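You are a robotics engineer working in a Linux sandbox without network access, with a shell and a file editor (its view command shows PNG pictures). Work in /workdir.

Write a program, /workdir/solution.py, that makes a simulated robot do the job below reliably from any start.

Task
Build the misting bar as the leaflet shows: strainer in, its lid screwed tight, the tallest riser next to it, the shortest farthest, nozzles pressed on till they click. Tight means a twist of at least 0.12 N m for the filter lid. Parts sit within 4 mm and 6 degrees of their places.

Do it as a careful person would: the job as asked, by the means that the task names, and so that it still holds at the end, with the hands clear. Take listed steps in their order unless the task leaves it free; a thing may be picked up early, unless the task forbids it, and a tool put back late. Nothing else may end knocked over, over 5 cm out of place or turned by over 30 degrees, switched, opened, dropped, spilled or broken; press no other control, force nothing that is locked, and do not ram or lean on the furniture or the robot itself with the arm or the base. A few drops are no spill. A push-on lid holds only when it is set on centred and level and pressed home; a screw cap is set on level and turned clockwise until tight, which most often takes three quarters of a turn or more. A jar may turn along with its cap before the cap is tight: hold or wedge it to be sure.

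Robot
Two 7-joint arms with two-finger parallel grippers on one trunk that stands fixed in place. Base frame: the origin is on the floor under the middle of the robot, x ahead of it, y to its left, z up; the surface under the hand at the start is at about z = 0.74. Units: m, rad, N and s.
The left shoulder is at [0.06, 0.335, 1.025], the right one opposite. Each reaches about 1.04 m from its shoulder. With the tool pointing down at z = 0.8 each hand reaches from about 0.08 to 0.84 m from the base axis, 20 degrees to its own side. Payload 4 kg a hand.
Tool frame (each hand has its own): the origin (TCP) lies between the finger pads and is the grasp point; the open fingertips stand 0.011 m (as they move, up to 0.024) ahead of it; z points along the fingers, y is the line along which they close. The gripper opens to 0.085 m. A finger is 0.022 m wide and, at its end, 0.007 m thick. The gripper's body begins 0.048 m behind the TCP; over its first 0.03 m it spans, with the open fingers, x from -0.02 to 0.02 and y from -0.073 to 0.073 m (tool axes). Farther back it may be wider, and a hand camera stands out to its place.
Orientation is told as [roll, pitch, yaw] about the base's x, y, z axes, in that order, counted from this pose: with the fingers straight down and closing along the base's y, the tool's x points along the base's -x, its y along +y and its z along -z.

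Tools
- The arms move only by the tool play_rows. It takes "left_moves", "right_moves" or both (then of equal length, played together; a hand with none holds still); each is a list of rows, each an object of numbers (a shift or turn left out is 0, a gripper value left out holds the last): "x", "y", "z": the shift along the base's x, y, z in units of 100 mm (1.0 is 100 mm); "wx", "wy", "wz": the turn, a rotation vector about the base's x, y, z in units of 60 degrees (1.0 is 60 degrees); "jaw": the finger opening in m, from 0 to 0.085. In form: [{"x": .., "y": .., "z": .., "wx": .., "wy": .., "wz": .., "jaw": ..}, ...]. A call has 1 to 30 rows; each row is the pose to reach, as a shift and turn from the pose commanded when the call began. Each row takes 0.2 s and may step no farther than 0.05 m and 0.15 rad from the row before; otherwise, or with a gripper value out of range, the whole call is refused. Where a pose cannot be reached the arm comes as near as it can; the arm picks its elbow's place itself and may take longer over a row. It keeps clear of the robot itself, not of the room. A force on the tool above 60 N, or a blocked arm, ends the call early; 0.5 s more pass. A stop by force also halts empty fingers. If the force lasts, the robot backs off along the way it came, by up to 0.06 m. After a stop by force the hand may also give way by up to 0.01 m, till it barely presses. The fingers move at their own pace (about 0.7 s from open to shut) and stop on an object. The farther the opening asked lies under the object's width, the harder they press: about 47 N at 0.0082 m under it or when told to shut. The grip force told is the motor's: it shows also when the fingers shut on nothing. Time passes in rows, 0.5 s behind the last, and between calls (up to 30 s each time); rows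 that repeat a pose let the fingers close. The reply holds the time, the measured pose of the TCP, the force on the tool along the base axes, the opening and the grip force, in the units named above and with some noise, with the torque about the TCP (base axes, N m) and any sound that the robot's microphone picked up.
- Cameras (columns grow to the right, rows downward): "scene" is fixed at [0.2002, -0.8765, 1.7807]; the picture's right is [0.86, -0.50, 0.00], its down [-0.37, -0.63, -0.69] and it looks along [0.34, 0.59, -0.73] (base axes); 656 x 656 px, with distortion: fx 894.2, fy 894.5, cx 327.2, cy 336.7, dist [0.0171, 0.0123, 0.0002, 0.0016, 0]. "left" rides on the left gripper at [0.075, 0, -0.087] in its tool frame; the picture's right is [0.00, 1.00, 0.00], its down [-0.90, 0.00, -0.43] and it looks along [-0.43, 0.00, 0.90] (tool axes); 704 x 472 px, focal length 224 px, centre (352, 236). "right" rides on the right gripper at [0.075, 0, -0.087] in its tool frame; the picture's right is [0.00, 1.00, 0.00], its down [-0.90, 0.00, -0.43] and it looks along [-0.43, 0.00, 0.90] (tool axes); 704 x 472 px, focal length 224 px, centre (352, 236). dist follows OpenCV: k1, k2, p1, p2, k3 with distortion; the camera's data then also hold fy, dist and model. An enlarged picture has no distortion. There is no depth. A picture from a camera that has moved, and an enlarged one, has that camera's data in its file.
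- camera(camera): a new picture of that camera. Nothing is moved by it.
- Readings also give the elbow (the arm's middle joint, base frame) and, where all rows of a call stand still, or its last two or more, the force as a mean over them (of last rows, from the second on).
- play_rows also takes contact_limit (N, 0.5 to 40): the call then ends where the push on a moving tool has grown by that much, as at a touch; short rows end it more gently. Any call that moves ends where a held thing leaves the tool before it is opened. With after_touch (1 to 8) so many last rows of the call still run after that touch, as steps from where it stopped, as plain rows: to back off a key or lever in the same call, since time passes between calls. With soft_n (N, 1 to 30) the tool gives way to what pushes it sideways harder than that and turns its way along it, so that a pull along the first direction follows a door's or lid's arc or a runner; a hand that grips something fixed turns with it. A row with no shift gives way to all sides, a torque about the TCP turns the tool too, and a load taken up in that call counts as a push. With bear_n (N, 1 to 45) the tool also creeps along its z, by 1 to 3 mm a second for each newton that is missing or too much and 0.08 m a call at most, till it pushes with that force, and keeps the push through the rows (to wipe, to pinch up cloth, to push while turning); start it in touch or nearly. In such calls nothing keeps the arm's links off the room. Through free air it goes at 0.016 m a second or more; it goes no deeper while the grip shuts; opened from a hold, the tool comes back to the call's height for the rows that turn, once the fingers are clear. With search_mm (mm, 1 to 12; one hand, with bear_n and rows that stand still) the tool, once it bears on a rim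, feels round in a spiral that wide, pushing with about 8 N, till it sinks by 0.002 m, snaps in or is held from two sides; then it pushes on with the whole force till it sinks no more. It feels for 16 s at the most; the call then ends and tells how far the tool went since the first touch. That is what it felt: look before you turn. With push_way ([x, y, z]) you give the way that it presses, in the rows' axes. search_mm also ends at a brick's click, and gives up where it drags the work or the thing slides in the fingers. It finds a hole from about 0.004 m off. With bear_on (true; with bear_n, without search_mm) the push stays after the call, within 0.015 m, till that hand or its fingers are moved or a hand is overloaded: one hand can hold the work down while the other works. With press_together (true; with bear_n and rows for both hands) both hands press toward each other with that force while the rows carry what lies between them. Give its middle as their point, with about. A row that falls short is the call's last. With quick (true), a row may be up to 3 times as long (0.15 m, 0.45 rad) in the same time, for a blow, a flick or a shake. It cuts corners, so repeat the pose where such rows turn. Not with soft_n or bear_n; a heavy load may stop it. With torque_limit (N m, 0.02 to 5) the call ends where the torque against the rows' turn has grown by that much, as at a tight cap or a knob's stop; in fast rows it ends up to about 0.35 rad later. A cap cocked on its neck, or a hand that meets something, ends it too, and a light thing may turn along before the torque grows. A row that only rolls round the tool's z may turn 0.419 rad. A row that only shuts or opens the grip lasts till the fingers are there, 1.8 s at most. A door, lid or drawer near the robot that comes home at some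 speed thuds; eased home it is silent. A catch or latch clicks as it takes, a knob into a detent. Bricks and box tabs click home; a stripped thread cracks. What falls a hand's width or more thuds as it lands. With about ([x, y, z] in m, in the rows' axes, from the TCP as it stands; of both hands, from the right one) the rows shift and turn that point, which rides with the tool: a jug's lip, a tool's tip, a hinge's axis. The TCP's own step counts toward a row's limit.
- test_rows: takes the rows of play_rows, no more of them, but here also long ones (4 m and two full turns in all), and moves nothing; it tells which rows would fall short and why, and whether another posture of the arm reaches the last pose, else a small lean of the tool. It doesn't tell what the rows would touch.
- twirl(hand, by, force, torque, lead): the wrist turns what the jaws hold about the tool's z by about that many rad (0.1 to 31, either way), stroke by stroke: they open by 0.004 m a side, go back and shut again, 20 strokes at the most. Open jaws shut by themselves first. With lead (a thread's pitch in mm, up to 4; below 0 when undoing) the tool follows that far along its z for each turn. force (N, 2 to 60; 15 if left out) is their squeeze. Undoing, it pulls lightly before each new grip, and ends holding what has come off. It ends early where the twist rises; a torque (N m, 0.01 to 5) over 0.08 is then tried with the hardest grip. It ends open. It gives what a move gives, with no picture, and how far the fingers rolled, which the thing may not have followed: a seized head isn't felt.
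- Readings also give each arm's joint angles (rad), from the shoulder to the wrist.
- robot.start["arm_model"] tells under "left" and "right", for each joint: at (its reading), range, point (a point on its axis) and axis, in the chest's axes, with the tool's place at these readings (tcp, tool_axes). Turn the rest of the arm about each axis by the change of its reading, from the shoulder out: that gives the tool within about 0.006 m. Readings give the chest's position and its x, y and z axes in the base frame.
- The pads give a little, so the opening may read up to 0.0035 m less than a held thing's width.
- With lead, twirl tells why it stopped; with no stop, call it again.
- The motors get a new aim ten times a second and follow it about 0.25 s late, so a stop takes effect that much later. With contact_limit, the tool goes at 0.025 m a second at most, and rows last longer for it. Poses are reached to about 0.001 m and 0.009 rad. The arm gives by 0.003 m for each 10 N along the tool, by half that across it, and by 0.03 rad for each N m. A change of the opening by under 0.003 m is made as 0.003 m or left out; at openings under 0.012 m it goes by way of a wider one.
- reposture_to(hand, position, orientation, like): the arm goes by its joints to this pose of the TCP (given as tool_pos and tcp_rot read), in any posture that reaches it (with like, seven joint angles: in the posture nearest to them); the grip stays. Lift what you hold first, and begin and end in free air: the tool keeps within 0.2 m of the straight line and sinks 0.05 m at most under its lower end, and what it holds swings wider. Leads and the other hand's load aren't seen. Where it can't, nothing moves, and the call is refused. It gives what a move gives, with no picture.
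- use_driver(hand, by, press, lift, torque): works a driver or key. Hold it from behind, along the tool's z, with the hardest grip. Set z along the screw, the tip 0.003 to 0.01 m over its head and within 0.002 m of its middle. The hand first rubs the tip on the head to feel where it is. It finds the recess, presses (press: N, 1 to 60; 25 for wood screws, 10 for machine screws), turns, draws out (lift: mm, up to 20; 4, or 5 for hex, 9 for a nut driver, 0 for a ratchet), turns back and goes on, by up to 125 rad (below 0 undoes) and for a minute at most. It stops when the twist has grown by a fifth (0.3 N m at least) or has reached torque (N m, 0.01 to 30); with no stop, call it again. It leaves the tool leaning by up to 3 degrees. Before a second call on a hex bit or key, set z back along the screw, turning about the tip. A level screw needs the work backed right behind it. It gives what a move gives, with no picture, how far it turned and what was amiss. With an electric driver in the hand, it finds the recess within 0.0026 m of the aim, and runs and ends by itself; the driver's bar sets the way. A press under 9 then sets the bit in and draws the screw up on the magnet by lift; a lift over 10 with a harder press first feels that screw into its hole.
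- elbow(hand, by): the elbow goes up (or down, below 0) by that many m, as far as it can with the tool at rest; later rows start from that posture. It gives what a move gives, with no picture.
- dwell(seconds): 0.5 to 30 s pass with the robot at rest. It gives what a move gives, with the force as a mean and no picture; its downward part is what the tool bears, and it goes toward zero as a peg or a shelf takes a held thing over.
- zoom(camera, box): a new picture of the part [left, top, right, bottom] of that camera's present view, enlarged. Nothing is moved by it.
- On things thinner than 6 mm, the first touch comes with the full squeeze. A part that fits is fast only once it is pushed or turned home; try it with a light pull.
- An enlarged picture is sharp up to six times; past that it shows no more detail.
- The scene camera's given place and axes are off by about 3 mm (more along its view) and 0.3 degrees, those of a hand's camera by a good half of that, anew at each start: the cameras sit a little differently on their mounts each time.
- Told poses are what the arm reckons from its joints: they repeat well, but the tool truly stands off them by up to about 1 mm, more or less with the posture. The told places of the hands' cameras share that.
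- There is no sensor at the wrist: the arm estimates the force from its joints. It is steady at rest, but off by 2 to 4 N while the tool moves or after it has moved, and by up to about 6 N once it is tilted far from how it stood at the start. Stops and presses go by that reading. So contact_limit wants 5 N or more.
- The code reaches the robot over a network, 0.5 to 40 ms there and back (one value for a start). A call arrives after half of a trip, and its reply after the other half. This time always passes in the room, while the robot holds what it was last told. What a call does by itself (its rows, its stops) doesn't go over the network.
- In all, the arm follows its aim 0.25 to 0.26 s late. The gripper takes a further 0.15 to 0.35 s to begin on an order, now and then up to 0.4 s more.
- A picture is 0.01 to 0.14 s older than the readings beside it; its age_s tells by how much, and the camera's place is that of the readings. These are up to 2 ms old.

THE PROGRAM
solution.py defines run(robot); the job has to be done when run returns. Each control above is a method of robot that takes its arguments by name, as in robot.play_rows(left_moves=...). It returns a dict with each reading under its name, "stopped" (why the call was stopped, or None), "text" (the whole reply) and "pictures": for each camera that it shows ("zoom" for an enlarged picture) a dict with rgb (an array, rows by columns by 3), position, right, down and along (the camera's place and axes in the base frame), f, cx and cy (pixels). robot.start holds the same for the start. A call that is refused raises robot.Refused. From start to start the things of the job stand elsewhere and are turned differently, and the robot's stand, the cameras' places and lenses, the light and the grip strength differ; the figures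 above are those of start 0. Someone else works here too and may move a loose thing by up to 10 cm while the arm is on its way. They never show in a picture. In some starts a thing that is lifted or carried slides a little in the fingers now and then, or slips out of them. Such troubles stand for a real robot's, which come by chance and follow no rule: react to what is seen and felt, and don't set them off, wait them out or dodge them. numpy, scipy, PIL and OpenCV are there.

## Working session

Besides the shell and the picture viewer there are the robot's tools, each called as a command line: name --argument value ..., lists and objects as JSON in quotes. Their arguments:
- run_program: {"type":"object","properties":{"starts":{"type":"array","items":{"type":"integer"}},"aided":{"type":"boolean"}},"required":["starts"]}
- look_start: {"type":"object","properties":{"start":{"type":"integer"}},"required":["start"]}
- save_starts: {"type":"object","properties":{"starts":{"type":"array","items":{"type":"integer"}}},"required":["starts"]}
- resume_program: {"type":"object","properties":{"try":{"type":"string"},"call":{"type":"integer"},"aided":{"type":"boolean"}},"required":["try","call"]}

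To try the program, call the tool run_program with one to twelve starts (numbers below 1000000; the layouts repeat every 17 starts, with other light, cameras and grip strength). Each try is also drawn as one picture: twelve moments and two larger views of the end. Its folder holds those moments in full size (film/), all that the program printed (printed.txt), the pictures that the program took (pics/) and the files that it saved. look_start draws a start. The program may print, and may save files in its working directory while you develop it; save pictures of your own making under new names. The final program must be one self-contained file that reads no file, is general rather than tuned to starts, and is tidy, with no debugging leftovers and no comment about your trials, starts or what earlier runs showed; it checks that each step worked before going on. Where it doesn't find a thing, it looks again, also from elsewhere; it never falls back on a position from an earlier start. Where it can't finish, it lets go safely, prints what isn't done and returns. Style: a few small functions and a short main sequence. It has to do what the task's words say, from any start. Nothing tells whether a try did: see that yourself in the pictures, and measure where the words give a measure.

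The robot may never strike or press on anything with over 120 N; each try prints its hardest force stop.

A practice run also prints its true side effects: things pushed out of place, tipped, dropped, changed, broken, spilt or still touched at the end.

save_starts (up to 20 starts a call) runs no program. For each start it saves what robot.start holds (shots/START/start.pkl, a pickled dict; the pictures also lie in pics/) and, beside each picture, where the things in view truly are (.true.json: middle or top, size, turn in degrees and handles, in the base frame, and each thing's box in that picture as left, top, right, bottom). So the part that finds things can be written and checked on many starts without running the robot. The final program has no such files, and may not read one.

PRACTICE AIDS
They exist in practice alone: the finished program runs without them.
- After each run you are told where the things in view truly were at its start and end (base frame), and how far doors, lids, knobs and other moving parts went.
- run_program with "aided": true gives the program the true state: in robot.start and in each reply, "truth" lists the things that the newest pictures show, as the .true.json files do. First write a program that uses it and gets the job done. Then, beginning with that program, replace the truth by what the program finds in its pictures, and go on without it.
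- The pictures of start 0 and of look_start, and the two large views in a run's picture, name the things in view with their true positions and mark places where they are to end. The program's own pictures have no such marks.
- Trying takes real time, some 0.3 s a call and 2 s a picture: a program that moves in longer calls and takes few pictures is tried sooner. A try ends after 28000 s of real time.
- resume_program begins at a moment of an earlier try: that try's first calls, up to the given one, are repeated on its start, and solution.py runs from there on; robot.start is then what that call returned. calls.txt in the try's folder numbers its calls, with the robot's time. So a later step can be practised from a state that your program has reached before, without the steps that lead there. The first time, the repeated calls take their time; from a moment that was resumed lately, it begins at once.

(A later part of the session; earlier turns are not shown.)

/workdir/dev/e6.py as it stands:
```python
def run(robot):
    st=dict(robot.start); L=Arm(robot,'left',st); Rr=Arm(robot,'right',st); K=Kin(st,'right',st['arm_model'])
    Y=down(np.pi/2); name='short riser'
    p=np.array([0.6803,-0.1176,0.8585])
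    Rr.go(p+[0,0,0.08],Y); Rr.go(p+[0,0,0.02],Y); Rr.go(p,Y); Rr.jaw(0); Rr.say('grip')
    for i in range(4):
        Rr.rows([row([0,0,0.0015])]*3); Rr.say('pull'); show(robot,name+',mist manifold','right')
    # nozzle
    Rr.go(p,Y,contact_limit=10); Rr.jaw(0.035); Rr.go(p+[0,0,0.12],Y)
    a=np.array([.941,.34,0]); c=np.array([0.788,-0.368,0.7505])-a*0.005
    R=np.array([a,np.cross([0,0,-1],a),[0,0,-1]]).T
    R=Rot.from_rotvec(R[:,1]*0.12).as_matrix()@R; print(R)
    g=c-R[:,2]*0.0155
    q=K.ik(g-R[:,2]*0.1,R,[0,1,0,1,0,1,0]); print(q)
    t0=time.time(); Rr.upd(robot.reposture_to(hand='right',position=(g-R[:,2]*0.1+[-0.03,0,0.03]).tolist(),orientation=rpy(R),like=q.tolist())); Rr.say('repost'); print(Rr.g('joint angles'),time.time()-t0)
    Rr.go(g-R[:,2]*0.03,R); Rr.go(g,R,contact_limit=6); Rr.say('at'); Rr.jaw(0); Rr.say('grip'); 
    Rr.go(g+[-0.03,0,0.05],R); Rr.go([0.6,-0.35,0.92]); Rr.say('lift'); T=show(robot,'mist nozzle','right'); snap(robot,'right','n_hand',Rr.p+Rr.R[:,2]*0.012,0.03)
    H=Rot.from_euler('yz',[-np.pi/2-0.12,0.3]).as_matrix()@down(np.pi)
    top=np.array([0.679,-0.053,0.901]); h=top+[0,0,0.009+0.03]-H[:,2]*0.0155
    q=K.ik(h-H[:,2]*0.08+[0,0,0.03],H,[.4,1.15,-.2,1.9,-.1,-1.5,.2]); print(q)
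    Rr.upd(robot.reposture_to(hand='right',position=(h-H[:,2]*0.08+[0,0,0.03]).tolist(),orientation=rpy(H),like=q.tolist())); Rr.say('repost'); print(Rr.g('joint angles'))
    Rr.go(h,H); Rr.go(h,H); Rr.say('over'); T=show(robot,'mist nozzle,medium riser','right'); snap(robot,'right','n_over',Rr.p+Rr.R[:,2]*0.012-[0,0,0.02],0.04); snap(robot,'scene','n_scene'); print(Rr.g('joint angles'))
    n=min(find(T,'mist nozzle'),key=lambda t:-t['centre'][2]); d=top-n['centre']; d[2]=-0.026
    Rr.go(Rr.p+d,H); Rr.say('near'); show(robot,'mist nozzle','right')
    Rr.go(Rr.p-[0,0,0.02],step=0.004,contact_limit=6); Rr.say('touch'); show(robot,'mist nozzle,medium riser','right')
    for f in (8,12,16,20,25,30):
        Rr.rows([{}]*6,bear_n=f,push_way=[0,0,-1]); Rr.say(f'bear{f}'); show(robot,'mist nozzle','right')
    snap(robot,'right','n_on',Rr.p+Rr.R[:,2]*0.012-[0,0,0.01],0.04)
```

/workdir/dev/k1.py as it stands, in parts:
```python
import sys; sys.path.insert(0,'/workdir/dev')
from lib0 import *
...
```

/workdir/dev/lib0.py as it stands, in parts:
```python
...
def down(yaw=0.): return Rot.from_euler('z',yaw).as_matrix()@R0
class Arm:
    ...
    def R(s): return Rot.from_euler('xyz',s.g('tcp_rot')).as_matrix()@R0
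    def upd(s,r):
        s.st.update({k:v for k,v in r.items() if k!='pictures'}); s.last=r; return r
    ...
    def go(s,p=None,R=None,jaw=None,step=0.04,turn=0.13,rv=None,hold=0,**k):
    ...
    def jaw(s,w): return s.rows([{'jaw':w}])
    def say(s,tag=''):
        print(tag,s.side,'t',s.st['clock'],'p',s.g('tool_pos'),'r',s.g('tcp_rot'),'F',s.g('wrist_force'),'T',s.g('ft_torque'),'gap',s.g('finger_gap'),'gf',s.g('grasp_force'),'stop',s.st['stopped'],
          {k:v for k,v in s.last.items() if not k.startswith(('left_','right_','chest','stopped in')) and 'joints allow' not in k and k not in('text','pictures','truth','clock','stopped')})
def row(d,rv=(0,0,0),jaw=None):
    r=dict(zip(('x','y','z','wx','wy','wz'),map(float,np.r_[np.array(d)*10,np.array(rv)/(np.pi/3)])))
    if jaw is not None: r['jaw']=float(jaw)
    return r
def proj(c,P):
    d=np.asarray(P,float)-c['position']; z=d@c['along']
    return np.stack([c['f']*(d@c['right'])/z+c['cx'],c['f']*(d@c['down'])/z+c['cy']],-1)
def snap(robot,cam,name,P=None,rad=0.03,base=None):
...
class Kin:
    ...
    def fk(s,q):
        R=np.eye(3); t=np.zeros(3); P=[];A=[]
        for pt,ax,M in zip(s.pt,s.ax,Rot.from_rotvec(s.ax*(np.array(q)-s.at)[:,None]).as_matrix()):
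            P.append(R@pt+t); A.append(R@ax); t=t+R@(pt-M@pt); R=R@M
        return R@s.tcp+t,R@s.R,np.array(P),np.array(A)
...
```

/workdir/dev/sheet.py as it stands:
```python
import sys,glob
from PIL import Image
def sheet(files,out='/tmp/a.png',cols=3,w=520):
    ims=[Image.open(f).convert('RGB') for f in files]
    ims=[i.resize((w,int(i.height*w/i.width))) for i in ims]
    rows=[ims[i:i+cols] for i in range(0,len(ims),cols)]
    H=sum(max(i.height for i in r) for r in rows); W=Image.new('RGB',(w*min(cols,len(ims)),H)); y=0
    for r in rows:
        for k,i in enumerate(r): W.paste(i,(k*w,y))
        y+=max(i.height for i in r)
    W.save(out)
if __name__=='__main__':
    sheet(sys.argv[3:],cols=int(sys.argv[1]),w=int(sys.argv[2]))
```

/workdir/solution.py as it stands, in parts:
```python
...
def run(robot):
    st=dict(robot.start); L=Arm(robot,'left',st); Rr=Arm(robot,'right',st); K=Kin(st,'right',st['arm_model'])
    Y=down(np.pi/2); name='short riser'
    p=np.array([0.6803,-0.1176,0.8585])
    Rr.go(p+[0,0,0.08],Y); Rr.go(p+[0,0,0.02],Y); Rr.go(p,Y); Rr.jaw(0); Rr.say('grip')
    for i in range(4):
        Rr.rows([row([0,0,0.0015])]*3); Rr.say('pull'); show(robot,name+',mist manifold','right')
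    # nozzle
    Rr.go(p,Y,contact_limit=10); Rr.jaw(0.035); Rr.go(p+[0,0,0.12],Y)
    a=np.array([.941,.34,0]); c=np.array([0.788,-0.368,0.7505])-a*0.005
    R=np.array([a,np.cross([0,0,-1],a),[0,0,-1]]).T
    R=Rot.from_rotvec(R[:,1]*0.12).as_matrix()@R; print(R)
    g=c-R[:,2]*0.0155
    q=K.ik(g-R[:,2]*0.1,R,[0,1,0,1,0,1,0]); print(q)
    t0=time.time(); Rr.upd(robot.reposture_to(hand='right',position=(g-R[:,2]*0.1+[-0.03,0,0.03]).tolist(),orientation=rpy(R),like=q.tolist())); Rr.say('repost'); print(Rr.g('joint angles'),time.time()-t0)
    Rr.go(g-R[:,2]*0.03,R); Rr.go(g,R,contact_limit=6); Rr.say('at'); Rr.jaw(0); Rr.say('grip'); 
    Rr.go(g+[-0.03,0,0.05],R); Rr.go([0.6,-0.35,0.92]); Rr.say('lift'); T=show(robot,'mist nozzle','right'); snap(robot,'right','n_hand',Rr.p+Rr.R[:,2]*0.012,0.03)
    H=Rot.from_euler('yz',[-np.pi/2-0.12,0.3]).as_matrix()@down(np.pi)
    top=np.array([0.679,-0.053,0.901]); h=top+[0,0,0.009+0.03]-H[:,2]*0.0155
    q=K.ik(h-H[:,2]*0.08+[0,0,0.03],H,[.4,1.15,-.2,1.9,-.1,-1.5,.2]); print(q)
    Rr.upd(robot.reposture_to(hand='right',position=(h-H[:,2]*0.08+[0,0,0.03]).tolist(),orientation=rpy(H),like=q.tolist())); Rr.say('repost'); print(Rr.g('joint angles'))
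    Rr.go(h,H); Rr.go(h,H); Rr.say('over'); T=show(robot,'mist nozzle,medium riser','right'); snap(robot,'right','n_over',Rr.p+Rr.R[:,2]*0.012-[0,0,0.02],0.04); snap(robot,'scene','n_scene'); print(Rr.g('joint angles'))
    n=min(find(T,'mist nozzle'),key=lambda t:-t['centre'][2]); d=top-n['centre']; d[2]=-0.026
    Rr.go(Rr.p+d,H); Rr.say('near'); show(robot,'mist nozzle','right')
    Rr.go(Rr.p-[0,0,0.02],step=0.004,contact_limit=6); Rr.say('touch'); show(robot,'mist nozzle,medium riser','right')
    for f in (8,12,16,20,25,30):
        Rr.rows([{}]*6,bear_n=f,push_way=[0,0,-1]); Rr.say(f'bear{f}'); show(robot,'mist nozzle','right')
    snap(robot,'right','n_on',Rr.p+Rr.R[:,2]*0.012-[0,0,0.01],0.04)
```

```bash
cd /workdir; grep -v "TRUE mist man" runs/008_start13/printed.txt | head -5 | cut -c1-200; cat > dev/c4.py <<'EOF'
import sys; sys.path.insert(0,'/workdir/dev')
from fit0 import *
from PIL import Image
D='/workdir/runs/007_start13/'
ld=lambda n: pickle.load(open(D+n+'.pkl','rb'))
out=[]
for n,b in (('s_over',[.679,-.118,.818]),('m_over',[.679,-.052,.817])):
    c=ld(n); 
    # column profile along the near side
    zs=np.arange(-0.004,0.04,0.0005); P=np.array(b)+np.c_[0*zs,0*zs-0.0075,zs]
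    u=proj(c,P); v=[int(c['rgb'][int(y),int(x)].mean()) for x,y in u]
    print(n,list(zip((zs*1e3).round(1),v))[::1].__repr__().replace('np.float64','').replace('(','').replace(')',''))
EOF
python3 dev/c4.py; python3 - <<'EOF'
import re
s=open('/workdir/dev/e6.py').read()
a=s.index("    Y=down"); b=s.index("    H=Rot")
s=s[:a]+s[b:].replace("0.3]).as_matrix","0.7]).as_matrix").replace("*0.08+","*0.04+")
open('/workdir/dev/e7.py','w').write(s)
EOF
cat dev/lib0.py dev/e7.py > solution.py; tail -1 runs/008_start13/calls.txt
```

```text
grip right t 312.9 p [0.6802, -0.1164, 0.8584] r [-0.002, 0.0, 1.574] F [1.0, -2.1, 0.5] T [0.17, 0.01, -0.05] gap 0.0148 gf 44.9 stop None {}
pull right t 314.1 p [0.6803, -0.1166, 0.8604] r [-0.002, 0.0, 1.576] F [0.9, -1.8, 0.6] T [0.13, -0.07, -0.09] gap 0.0148 gf 44.6 stop None {}
   TRUE short riser [([0.68, -0.118, 0.832], -90.0, 0, [0.791, 0.873])]
pull right t 315.3 p [0.6799, -0.1166, 0.8614] r [-0.002, 0.0, 1.574] F [1.0, -1.5, 0.6] T [0.08, -0.14, -0.13] gap 0.0148 gf 44.8 stop None {}
   TRUE short riser [([0.68, -0.118, 0.833], -90.0, 0, [0.792, 0.874])]
s_over [-4.0, 143, -3.5, 138, -3.0, 136, -2.5, 142, -2.0, 119, -1.5, 0, -1.0, 2, -0.5, 7, 0.0, 5, 0.5, 3, 1.0, 1, 1.5, 2, 2.0, 4, 2.5, 5, 3.0, 5, 3.5, 49, 4.0, 129, 4.5, 122, 5.0, 121, 5.5, 115, 6.0, 119, 6.5, 115, 7.0, 116, 7.5, 114, 8.0, 115, 8.5, 117, 9.0, 115, 9.5, 120, 10.0, 117, 10.5, 120, 11.0, 118, 11.5, 119, 12.0, 114, 12.5, 116, 13.0, 115, 13.5, 118, 14.0, 117, 14.5, 121, 15.0, 112, 15.5, 118, 16.0, 120, 16.5, 118, 17.0, 116, 17.5, 112, 18.0, 115, 18.5, 113, 19.0, 119, 19.5, 120, 20.0, 114, 20.5, 115, 21.0, 116, 21.5, 114, 22.0, 119, 22.5, 117, 23.0, 114, 23.5, 119, 24.0, 116, 24.5, 126, 25.0, 40, 25.5, 46, 26.0, 44, 26.5, 44, 27.0, 111, 27.5, 119, 28.0, 119, 28.5, 117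, 29.0, 121, 29.5, 123, 30.0, 121, 30.5, 119, 31.0, 118, 31.5, 119, 32.0, 121, 32.5, 122, 33.0, 118, 33.5, 122, 34.0, 121, 34.5, 119, 35.0, 119, 35.5, 118, 36.0, 118, 36.5, 120, 37.0, 118, 37.5, 118, 38.0, 119, 38.5, 117, 39.0, 115, 39.5, 118]
m_over [-4.0, 134, -3.5, 75, -3.0, 26, -2.5, 13, -2.0, 11, -1.5, 9, -1.0, 15, -0.5, 10, 0.0, 9, 0.5, 9, 1.0, 9, 1.5, 6, 2.0, 4, 2.5, 3, 3.0, 8, 3.5, 4, 4.0, 9, 4.5, 7, 5.0, 80, 5.5, 115, 6.0, 115, 6.5, 113, 7.0, 109, 7.5, 109, 8.0, 110, 8.5, 108, 9.0, 111, 9.5, 113, 10.0, 113, 10.5, 113, 11.0, 110, 11.5, 112, 12.0, 115, 12.5, 113, 13.0, 116, 13.5, 114, 14.0, 115, 14.5, 115, 15.0, 114, 15.5, 113, 16.0, 115, 16.5, 121, 17.0, 116, 17.5, 116, 18.0, 115, 18.5, 116, 19.0, 116, 19.5, 113, 20.0, 115, 20.5, 116, 21.0, 118, 21.5, 116, 22.0, 113, 22.5, 118, 23.0, 116, 23.5, 115, 24.0, 113, 24.5, 113, 25.0, 114, 25.5, 115, 26.0, 111, 26.5, 47, 27.0, 43, 27.5, 41, 28.0, 54, 28.5, 116, 29.0, 112, 29.5, 112, 30.0, 116, 30.5, 115, 31.0, 116, 31.5, 116, 32.0, 115, 32.5, 111, 33.0, 118, 33.5, 111, 34.0, 118, 34.5, 119, 35.0, 118, 35.5, 117, 36.0, 113, 36.5, 114, 37.0, 115, 37.5, 115, 38.0, 120, 38.5, 116, 39.0, 118, 39.5, 117]
177 336.5 s zoom
```

resume_program --try "008_start13" --call 177 --aided true

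```text
start 13: the program crashed; ended at 337 s after 1 calls; force stops 0; side effects: mist nozzle is still touched; picture: runs/009_start13/film.png
truly, at the start (base frame, m): strainer middle [0.664, 0.252, 0.778], turned -169.0 degrees; tall riser middle [0.68, -0.217, 0.827], turned -90.0 degrees; medium riser middle [0.74, -0.217, 0.812], turned -90.0 degrees; short riser middle [0.62, -0.217, 0.797], turned -90.0 degrees; filter lid middle [0.783, 0.287, 0.769], turned -124.0 degrees; mist nozzle middle [0.663, -0.314, 0.762], turned -73.0 degrees; mist nozzle middle [0.714, -0.277, 0.762], turned -105.0 degrees; mist nozzle middle [0.788, -0.368, 0.75], turned -70.0 degrees; mist manifold middle [0.68, 0.0, 0.789], turned -90.0 degrees
truly, at the end (base frame, m): tall riser middle [0.811, -0.093, 0.748], turned -1.0 degrees; medium riser middle [0.679, -0.053, 0.845], turned -89.0 degrees; short riser middle [0.68, -0.117, 0.83], turned -90.0 degrees; filter lid middle [0.677, 0.093, 0.829], turned -132.0 degrees; mist nozzle middle [0.659, -0.314, 0.763], turned -174.0 degrees; mist nozzle middle [0.71, -0.275, 0.763], turned 155.0 degrees; mist nozzle middle [0.606, -0.347, 0.903], turned -70.0 degrees; green potting board middle [0.67, -0.002, 0.76], turned -90.0 degrees; mist manifold middle [0.678, -0.001, 0.789], turned -89.0 degrees
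[ 0.13379453  1.03269951  0.01522382  2.16120877  0.57682654 -1.74179382
  0.0175351 ]
Traceback (most recent call last):
  File "solution.py", line 79, in run
    Rr.upd(robot.reposture_to(hand='right',position=(h-H[:,2]*0.04+[0,0,0.03]).tolist(),orientation=rpy(H),like=q.tolist())); Rr.say('repost'); print(Rr.g('joint angles'))
           ~~~~~~~~~~~~~~~~~~^^^^^^^^^^^^^^^^^^^^^^^^^^^^^^^^^^^^^^^^^^^^^^^^^^^^^^^^^^^^^^^^^^^^^^^^^^^^^^^^^^^^^^^^^^^^^^
Refused: it found no way there; nothing moved
```

```bash
cd /workdir
python3 - <<'EOF'
s=open('/workdir/dev/e7.py').read()
a=s.index("    Rr.upd(robot.reposture_to"); b=s.index("    Rr.go(h,H); Rr.go(h,H)")
s=s[:a]+"""    q0=np.array(Rr.g('joint angles')); print([K.fk(q0+(q-q0)*t)[0].round(2).tolist() for t in np.linspace(0,1,6)])
    g=h-H[:,2]*0.04+[0,0,0.04]; rv=Rot.from_matrix(H@Rr.R.T).as_rotvec(); d=g-Rr.p
    print(robot.test_rows(right_moves=[row(d*t,rv*t) for t in np.linspace(0.1,1,10)])['text'])
    for t in range(5):
        Rr.go(Rr.p+d/5,rv=rv/5); Rr.say('turn'); print(Rr.g('joint angles'),Rr.g('elbow'))
"""+s[b:]
open('/workdir/dev/e7.py','w').write(s)
EOF
cat dev/lib0.py dev/e7.py > solution.py
```

```text
(no output)
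```

resume_program --try "008_start13" --call 177 --aided true

```text
start 13: the program ran to its end; ended at 359 s after 30 calls; force stops 0; side effects: mist nozzle is still touched; picture: runs/010_start13/film.png
truly, at the start (base frame, m): strainer middle [0.664, 0.252, 0.778], turned -169.0 degrees; tall riser middle [0.68, -0.217, 0.827], turned -90.0 degrees; medium riser middle [0.74, -0.217, 0.812], turned -90.0 degrees; short riser middle [0.62, -0.217, 0.797], turned -90.0 degrees; filter lid middle [0.783, 0.287, 0.769], turned -124.0 degrees; mist nozzle middle [0.663, -0.314, 0.762], turned -73.0 degrees; mist nozzle middle [0.714, -0.277, 0.762], turned -105.0 degrees; mist nozzle middle [0.788, -0.368, 0.75], turned -70.0 degrees; mist manifold middle [0.68, 0.0, 0.789], turned -90.0 degrees
truly, at the end (base frame, m): tall riser middle [0.811, -0.093, 0.748], turned -1.0 degrees; medium riser middle [0.68, -0.053, 0.845], turned -89.0 degrees; short riser middle [0.68, -0.117, 0.83], turned -90.0 degrees; filter lid middle [0.677, 0.093, 0.829], turned -132.0 degrees; mist nozzle middle [0.659, -0.314, 0.763], turned -174.0 degrees; mist nozzle middle [0.71, -0.275, 0.763], turned 155.0 degrees; mist nozzle middle [0.681, -0.054, 0.903], turned -18.0 degrees; mist manifold middle [0.678, -0.001, 0.789], turned -89.0 degrees; green potting board middle [0.67, -0.002, 0.76], turned -90.0 degrees; misting bar leaflet middle [0.918, -0.025, 0.873], turned -90.0 degrees
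1 p [0.6666, -0.0628, 0.9028] r [-3.124, 1.438, 0.71] F [2.2, -0.7, 1.0] T [0.02, -0.29, 0.15] gap 0.0205 gf 44.4 stop stopped in row 6 (right hand): the force on the tool changed by as much as was asked; the commanded pose now lies on the row's line, as far along as the tool got {}
   TRUE mist nozzle [([0.659, -0.314, 0.763], -174.0, 86, [0.748, 0.777]), ([0.71, -0.275, 0.763], 155.0, 86, [0.748, 0.777]), ([0.679, -0.053, 0.909], -17.0, 1, [0.895, 0.923])]
   TRUE medium riser [([0.679, -0.053, 0.845], -89.0, 0, [0.789, 0.901])]
bear8 right t 349.9 p [0.6672, -0.0637, 0.9024] r [-3.112, 1.442, 0.721] F [1.7, -0.4, 7.6] T [0.12, -0.43, 0.01] gap 0.0205 gf 45.2 stop None {}
   TRUE mist nozzle [([0.659, -0.314, 0.763], -174.0, 86, [0.748, 0.777]), ([0.71, -0.275, 0.763], 155.0, 86, [0.748, 0.777]), ([0.68, -0.054, 0.909], -18.0, 0, [0.895, 0.923])]
bear12 right t 351.6 p [0.668, -0.0638, 0.9017] r [-3.125, 1.435, 0.709] F [2.0, -1.6, 11.9] T [0.06, -0.42, 0.2] gap 0.0205 gf 44.3 stop None {}
   TRUE mist nozzle [([0.659, -0.314, 0.763], -174.0, 86, [0.748, 0.777]), ([0.71, -0.275, 0.763], 155.0, 86, [0.748, 0.777]), ([0.68, -0.054, 0.908], -18.0, 1, [0.894, 0.922])]
bear16 right t 353.4 p [0.668, -0.0638, 0.901] r [-3.136, 1.429, 0.696] F [2.7, -1.8, 15.8] T [0.07, -0.45, 0.28] gap 0.0205 gf 44.7 stop None {}
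   TRUE mist nozzle [([0.659, -0.314, 0.763], -174.0, 86, [0.748, 0.777]), ([0.71, -0.275, 0.763], 155.0, 86, [0.748, 0.777]), ([0.681, -0.054, 0.908], -18.0, 1, [0.893, 0.922])]
bear20 right t 355.2 p [0.6682, -0.0638, 0.8999] r [-3.14, 1.423, 0.693] F [2.5, -0.8, 19.5] T [0.1, -0.51, 0.16] gap 0.0205 gf 45.1 stop None {}
   TRUE mist nozzle [([0.659, -0.314, 0.763], -174.0, 86, [0.748, 0.777]), ([0.71, -0.275, 0.763], 155.0, 86, [0.748, 0.777]), ([0.681, -0.054, 0.907], -18.0, 1, [0.892, 0.921])]
bear25 right t 357.0 p [0.6681, -0.0637, 0.896] r [-3.14, 1.417, 0.693] F [0.6, -2.2, 24.2] T [0.02, -0.55, 0.34] gap 0.0205 gf 45.0 stop None {'heard': 'snap'}
   TRUE mist nozzle [([0.659, -0.314, 0.763], -174.0, 86, [0.748, 0.777]), ([0.71, -0.275, 0.763], 155.0, 86, [0.748, 0.777]), ([0.681, -0.054, 0.903], -18.0, 1, [0.888, 0.917])]
bear30 right t 358.8 p [0.6685, -0.0638, 0.8956] r [3.138, 1.408, 0.688] F [0.5, -1.0, 29.7] T [0.2, -0.61, 0.25] gap 0.0205 gf 44.7 stop None {}
   TRUE mist nozzle [([0.659, -0.314, 0.763], -174.0, 86, [0.748, 0.777]), ([0.71, -0.275, 0.763], 155.0, 86, [0.748, 0.777]), ([0.681, -0.054, 0.903], -18.0, 1, [0.888, 0.917])]
```

```bash
cd /workdir/runs/010_start13; grep -v "TRUE" printed.txt | cut -c1-230 | head -16; python3 ../../dev/sheet.py 2 600 ../008_start13/n_hand.png n_over.png n_on.png n_scene.png
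```

```text
[ 0.13379453  1.03269951  0.01522382  2.16120877  0.57682654 -1.74179382
  0.0175351 ]
[[0.6, -0.35, 0.92], [0.68, -0.33, 0.86], [0.74, -0.28, 0.85], [0.75, -0.2, 0.86], [0.71, -0.13, 0.9], [0.64, -0.09, 0.96]]
every row is in reach
turn right t 337.7 p [0.6074, -0.2973, 0.9298] r [-0.047, 0.427, -2.756] F [0.6, -0.6, 0.2] T [0.15, -0.06, -0.1] gap 0.0205 gf 45.1 stop None {}
[-0.377, 0.503, -0.443, 1.756, -0.002, 0.546, 0.419] [0.2441, -0.409, 1.3949]
turn right t 338.9 p [0.6156, -0.2452, 0.9413] r [-0.093, 0.742, -2.719] F [0.9, -0.7, 0.5] T [0.07, -0.22, -0.03] gap 0.0205 gf 44.8 stop None {}
[-0.635, 0.569, -0.796, 1.99, -0.122, 0.087, 0.637] [0.2349, -0.468, 1.382]
turn right t 340.1 p [0.6224, -0.1932, 0.9523] r [-0.141, 1.058, -2.703] F [0.6, -0.5, 2.8] T [-0.16, 0.25, -0.03] gap 0.0205 gf 44.4 stop None {}
[-0.745, 0.82, -1.038, 2.171, 0.026, -0.408, 0.71] [0.2771, -0.5422, 1.3159]
turn right t 341.2 p [0.6293, -0.1407, 0.9631] r [-0.216, 1.374, -2.721] F [1.1, -1.3, 1.4] T [0.02, -0.17, -0.05] gap 0.0205 gf 44.9 stop None {}
[-0.672, 1.127, -1.058, 2.243, 0.302, -0.843, 0.801] [0.3501, -0.5721, 1.21]
turn right t 343.1 p [0.6371, -0.0894, 0.9751] r [-3.14, 1.454, 0.702] F [1.8, -0.7, 1.1] T [0.15, -0.31, 0.19] gap 0.0205 gf 44.4 stop None {}
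[-0.581, 1.438, -1.051, 2.149, 0.672, -1.049, 0.888] [0.403, -0.5659, 1.0859]
over right t 344.8 p [0.6678, -0.0632, 0.939] r [3.077, 1.45, 0.637] F [1.7, -1.1, 0.9] T [0.02, -0.3, 0.05] gap 0.0205 gf 44.8 stop None {}
[-0.497, 1.518, -1.021, 2.005, 0.724, -1.031, 0.867]
```

View /tmp/a.png

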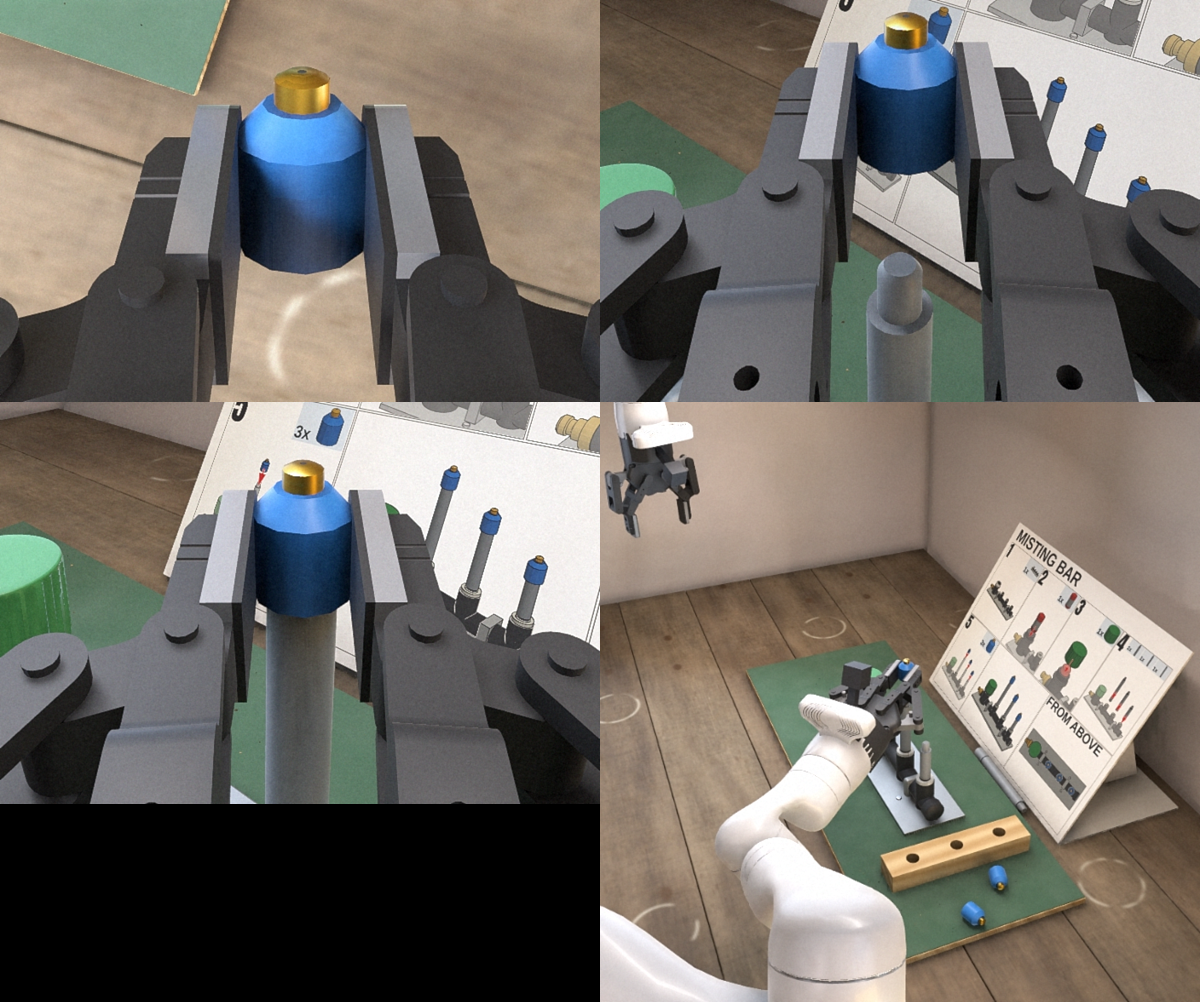

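```bash
cd /workdir
cat > dev/e8.py <<'EOF'
def turn(A,p,R,**k):
    R0_=A.R; ax=np.cross(R0_[:,2],R[:,2]); s=np.linalg.norm(ax); sw=ax/max(s,1e-9)*np.arctan2(s,R0_[:,2]@R[:,2])
    tw=Rot.from_matrix((Rot.from_rotvec(sw).as_matrix()@R0_).T@R).as_rotvec()[2]
    for t in (tw,tw-np.sign(tw)*2*np.pi):
        n=29
        rows=[row((np.array(p)-A.p)*u,Rot.from_matrix(Rot.from_rotvec(sw*u).as_matrix()@R0_@Rot.from_rotvec([0,0,t*u]).as_matrix()@R0_.T).as_rotvec()) for u in np.arange(1,n+1)/n]
        t0=time.time(); tx=A.robot.test_rows(**{A.side+'_moves':rows[2::3]+rows[-1:]})['text']; print(round(t,2),tx,round(time.time()-t0,2))
        if 'every' in tx:
            A.rows(rows,quick=True) if abs(t)>3.8 else A.rows(rows)
            return A.go(p,R)
def run(robot):
    st=dict(robot.start); L=Arm(robot,'left',st); Rr=Arm(robot,'right',st)
    O=Rot.from_euler('y',-0.26).as_matrix()@down(np.pi)
    turn(L,[0.55,0.30,1.05],O); turn(Rr,[0.55,-0.30,1.05],O); L.say(); Rr.say(); print(L.g('joint angles'),Rr.g('joint angles'))
    T={}
    for A in (L,Rr):
        r=robot.camera(camera=A.side); c=r['pictures'][A.side]; c['truth']=r.get('truth'); pickle.dump(c,open(f'ov_{A.side}.pkl','wb'))
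    if abs(robot.start['pictures']['scene']['position'][1])<0.1:
        H=Rot.from_euler('yz',[-np.pi/2,0.6]).as_matrix()@down(np.pi)
        L.go([0.45,0.45,1.05]); turn(Rr,[0.68,-0.05,1.1],H); out=[]
        for k,(rr,j) in enumerate([(0,.085),(0,.035),(0,0.0),(np.pi/2,0.03)]):
            Rr.go(Rr.p,H@Rot.from_rotvec([0,0,rr]).as_matrix()); Rr.jaw(j); Rr.say()
            for n,(o,rad) in enumerate([(0.01,0.07),(0.12,0.17)]):
                c=snap(robot,'scene',f'g{k}{n}',Rr.p-Rr.R[:,2]*o,rad); c['p']=Rr.p; c['R']=Rr.R; c['gap']=Rr.g('finger_gap'); pickle.dump(c,open(f'g{k}{n}.pkl','wb'))
EOF
cat dev/lib0.py dev/e8.py > solution.py
```

```text
(no output)
```

run_program --starts '[10]' --aided true

```text
start 10: the program ran to its end; ended at 36 s after 36 calls; force stops 0; side effects: none; picture: runs/011_start10/film.png
truly, at the start (base frame, m): strainer middle [0.613, 0.233, 0.778], turned -109.0 degrees; tall riser middle [0.68, -0.217, 0.827], turned -90.0 degrees; medium riser middle [0.74, -0.217, 0.812], turned -90.0 degrees; short riser middle [0.62, -0.217, 0.797], turned -90.0 degrees; filter lid middle [0.733, 0.31, 0.769], turned 149.0 degrees; mist nozzle middle [0.596, -0.263, 0.762], turned -131.0 degrees; mist nozzle middle [0.692, -0.31, 0.762], turned 51.0 degrees; mist nozzle middle [0.786, -0.284, 0.762], turned 50.0 degrees; mist manifold middle [0.68, 0.0, 0.789], turned -90.0 degrees; green potting board middle [0.67, -0.002, 0.76], turned -90.0 degrees
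truly, at the end (base frame, m): strainer middle [0.613, 0.233, 0.778], turned -109.0 degrees; tall riser middle [0.68, -0.217, 0.827], turned -90.0 degrees; medium riser middle [0.74, -0.217, 0.812], turned -90.0 degrees; short riser middle [0.62, -0.217, 0.797], turned -90.0 degrees; filter lid middle [0.733, 0.31, 0.769], turned 149.0 degrees; mist nozzle middle [0.596, -0.263, 0.762], turned -131.0 degrees; mist nozzle middle [0.692, -0.31, 0.762], turned 51.0 degrees; mist nozzle middle [0.786, -0.284, 0.762], turned 50.0 degrees; mist manifold middle [0.68, 0.0, 0.789], turned -90.0 degrees; green potting board middle [0.67, -0.002, 0.76], turned -90.0 degrees; misting bar leaflet middle [0.926, 0.078, 0.873], turned -91.0 degrees
-3.14 every row is in reach 0.11
3.14 every row is in reach 0.06
 left t 14.1 p [0.5495, 0.2997, 1.0496] r [-0.002, 0.26, 3.14] F [-1.3, 0.3, 1.7] T [-0.17, -0.18, 0.06] gap 0.0853 gf 0.0 stop None {}
 right t 14.1 p [0.5499, -0.2991, 1.0498] r [0.007, 0.254, -3.138] F [1.6, -0.9, 1.1] T [0.05, 0.22, 0.03] gap 0.0853 gf 0.1 stop None {}
[0.059, 0.26, -0.016, 1.578, 0.028, 1.045, -0.082] [-0.188, 0.286, -0.354, 1.56, 0.159, 1.063, -0.197]
-0.46 every row is in reach 0.06
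 right t 24.8 p [0.68, -0.0501, 1.0999] r [-1.161, 1.569, 2.586] F [0.7, -2.3, 2.7] T [-0.3, 0.15, 0.28] gap 0.0853 gf 0.0 stop None {}
 right t 27.9 p [0.6803, -0.0496, 1.1005] r [3.074, 1.569, 0.529] F [-0.5, -3.0, 1.5] T [-0.17, 0.03, 0.26] gap 0.0352 gf 0.2 stop None {}
 right t 30.5 p [0.6803, -0.0496, 1.1005] r [3.079, 1.569, 0.534] F [-0.5, -3.1, 1.5] T [-0.16, 0.03, 0.27] gap 0.0 gf 26.7 stop None {}
 right t 35.4 p [0.6802, -0.0505, 1.1005] r [-1.576, -0.002, 2.168] F [2.2, -1.3, 3.5] T [-0.22, 0.33, 0.4] gap 0.03 gf 0.0 stop None {}
```

```bash
cd /workdir; cat > dev/g1.py <<'EOF'
import sys; sys.path.insert(0,'/workdir/dev')
from fit0 import *
from PIL import Image
D='/workdir/runs/011_start10/'
def rect(n,ax,w,z0,z1,res,grid):
    c=pickle.load(open(D+n+'.pkl','rb')); R=c['R']
    Z,U=np.meshgrid(np.arange(z1,z0,-res),np.arange(-w,w,res),indexing='ij')
    u=proj(c,c['p']+Z[...,None]*R[:,2]+U[...,None]*R[:,ax]).astype(np.float32)-.5
    im=cv2.remap(c['rgb'],u[...,0],u[...,1],cv2.INTER_CUBIC); im=(255*(im/255.)**.7).astype(np.uint8)
    for z in np.arange(np.ceil(z0/grid),z1/grid)*grid:
        k=int((z1-z)/res); im[min(k,len(im)-1),::5]=(255,0,0); cv2.putText(im,'%d'%round(z*1e3),(0,k),0,.4,(255,255,0))
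    for y in np.arange(np.ceil(-w/grid),w/grid)*grid:
        k=int((y+w)/res); im[::5,min(k,im.shape[1]-1)]=(255,0,0); cv2.putText(im,'%d'%round(y*1e3),(k,10),0,.35,(255,255,0))
    print(n,(R.T@(c['p']-c['position'])).round(2))
    return im
a=[rect(n,1,.075,-.07,.03,.00025,.01) for n in ('g00','g10','g20')]
b=[rect('g11',1,.12,-.24,.04,.0004,.02),rect('g31',0,.12,-.24,.04,.0004,.02),rect('g30',0,.06,-.1,.04,.0002,.01)]
Image.fromarray(np.vstack([np.hstack([i[:400,:600] for i in a]),np.hstack([i[:700,:600] for i in b])])).save('/tmp/a.png')
EOF
python3 dev/g1.py
```

```text
g00 [-0.68  0.18  0.19]
g10 [-0.68  0.18  0.19]
g20 [-0.68  0.18  0.19]
g11 [-0.68  0.18  0.19]
g31 [0.18 0.68 0.19]
g30 [0.18 0.68 0.19]
```

View /tmp/a.png

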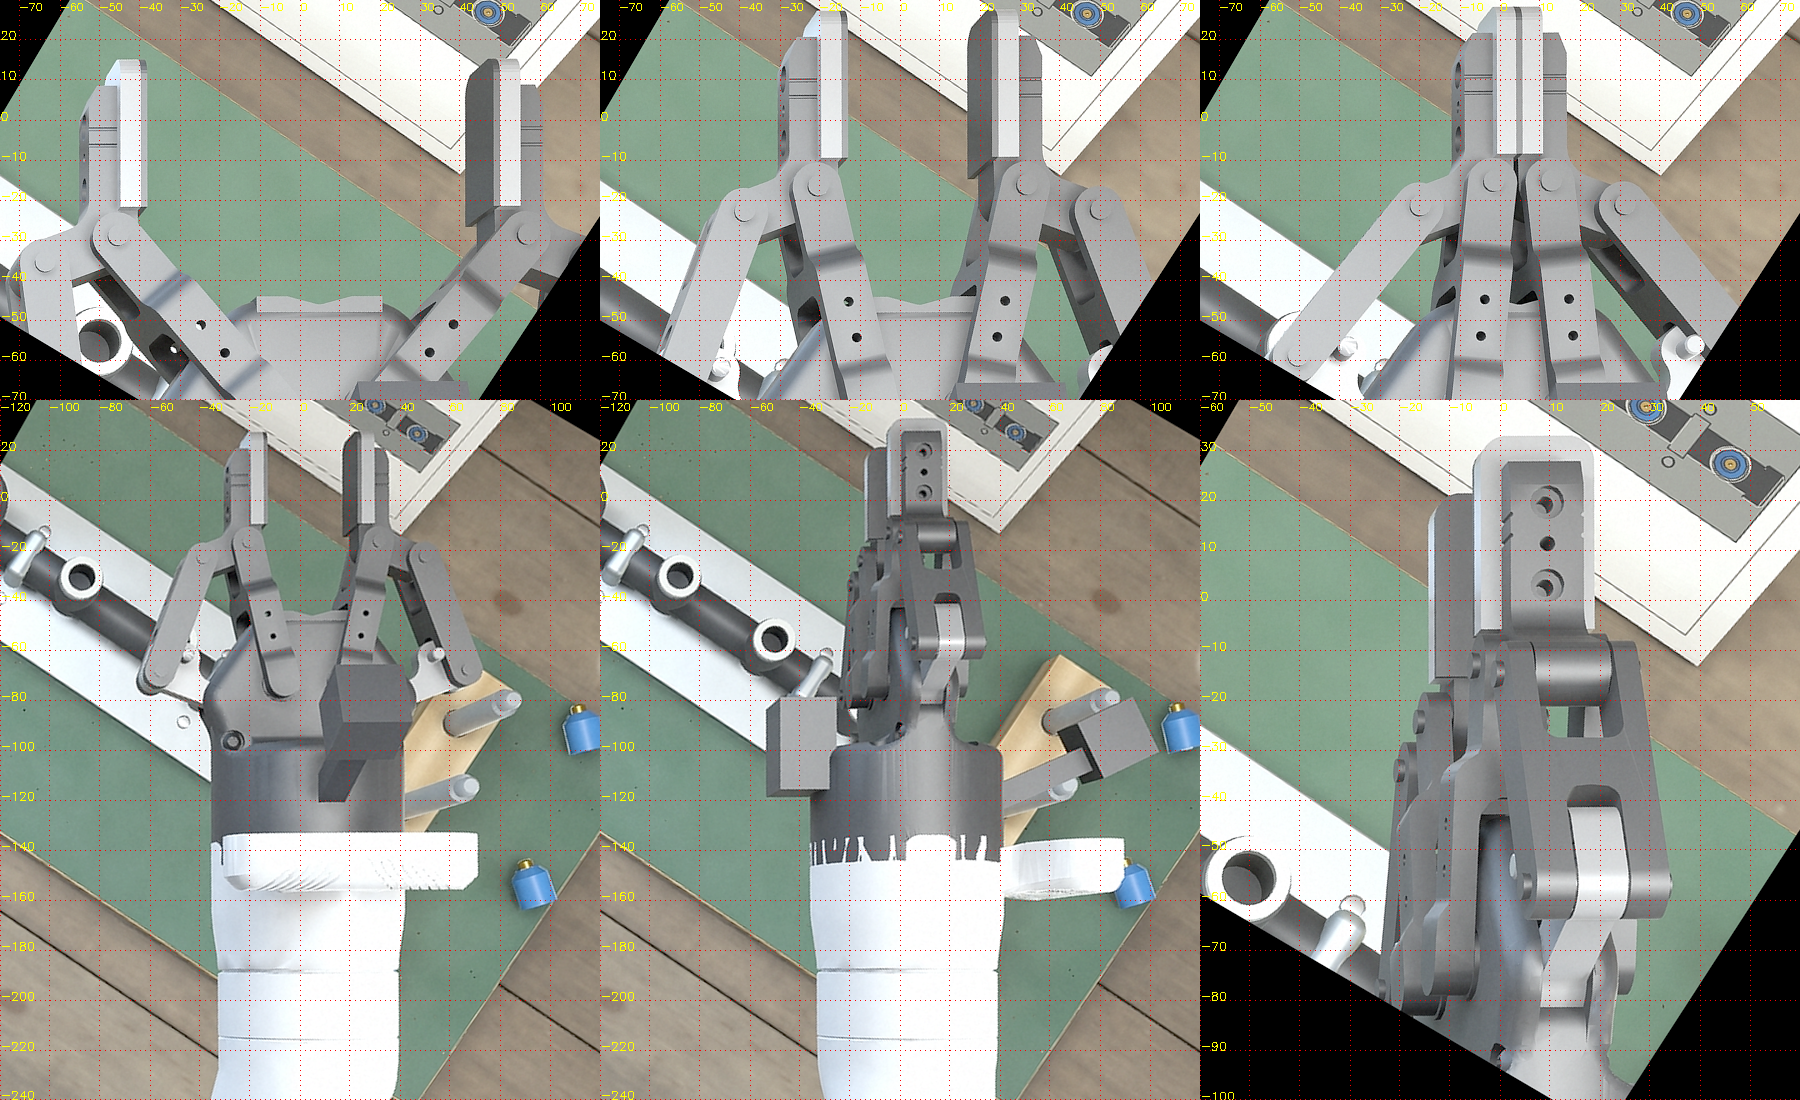

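```bash
cd /workdir
python3 - <<'EOF'
s=open('/workdir/dev/e8.py').read()
s=s[:s.index("    if abs(robot.start")].replace("; print(round(t,2),tx,round(time.time()-t0,2))","").replace("L.say(); Rr.say(); print(L.g('joint angles'),Rr.g('joint angles'))","").replace("[0.55,0.30,1.05]","[0.55,0.22,1.05]")
open('/workdir/dev/e9.py','w').write(s)
EOF
cat dev/lib0.py dev/e9.py > solution.py
```

```text
(no output)
```

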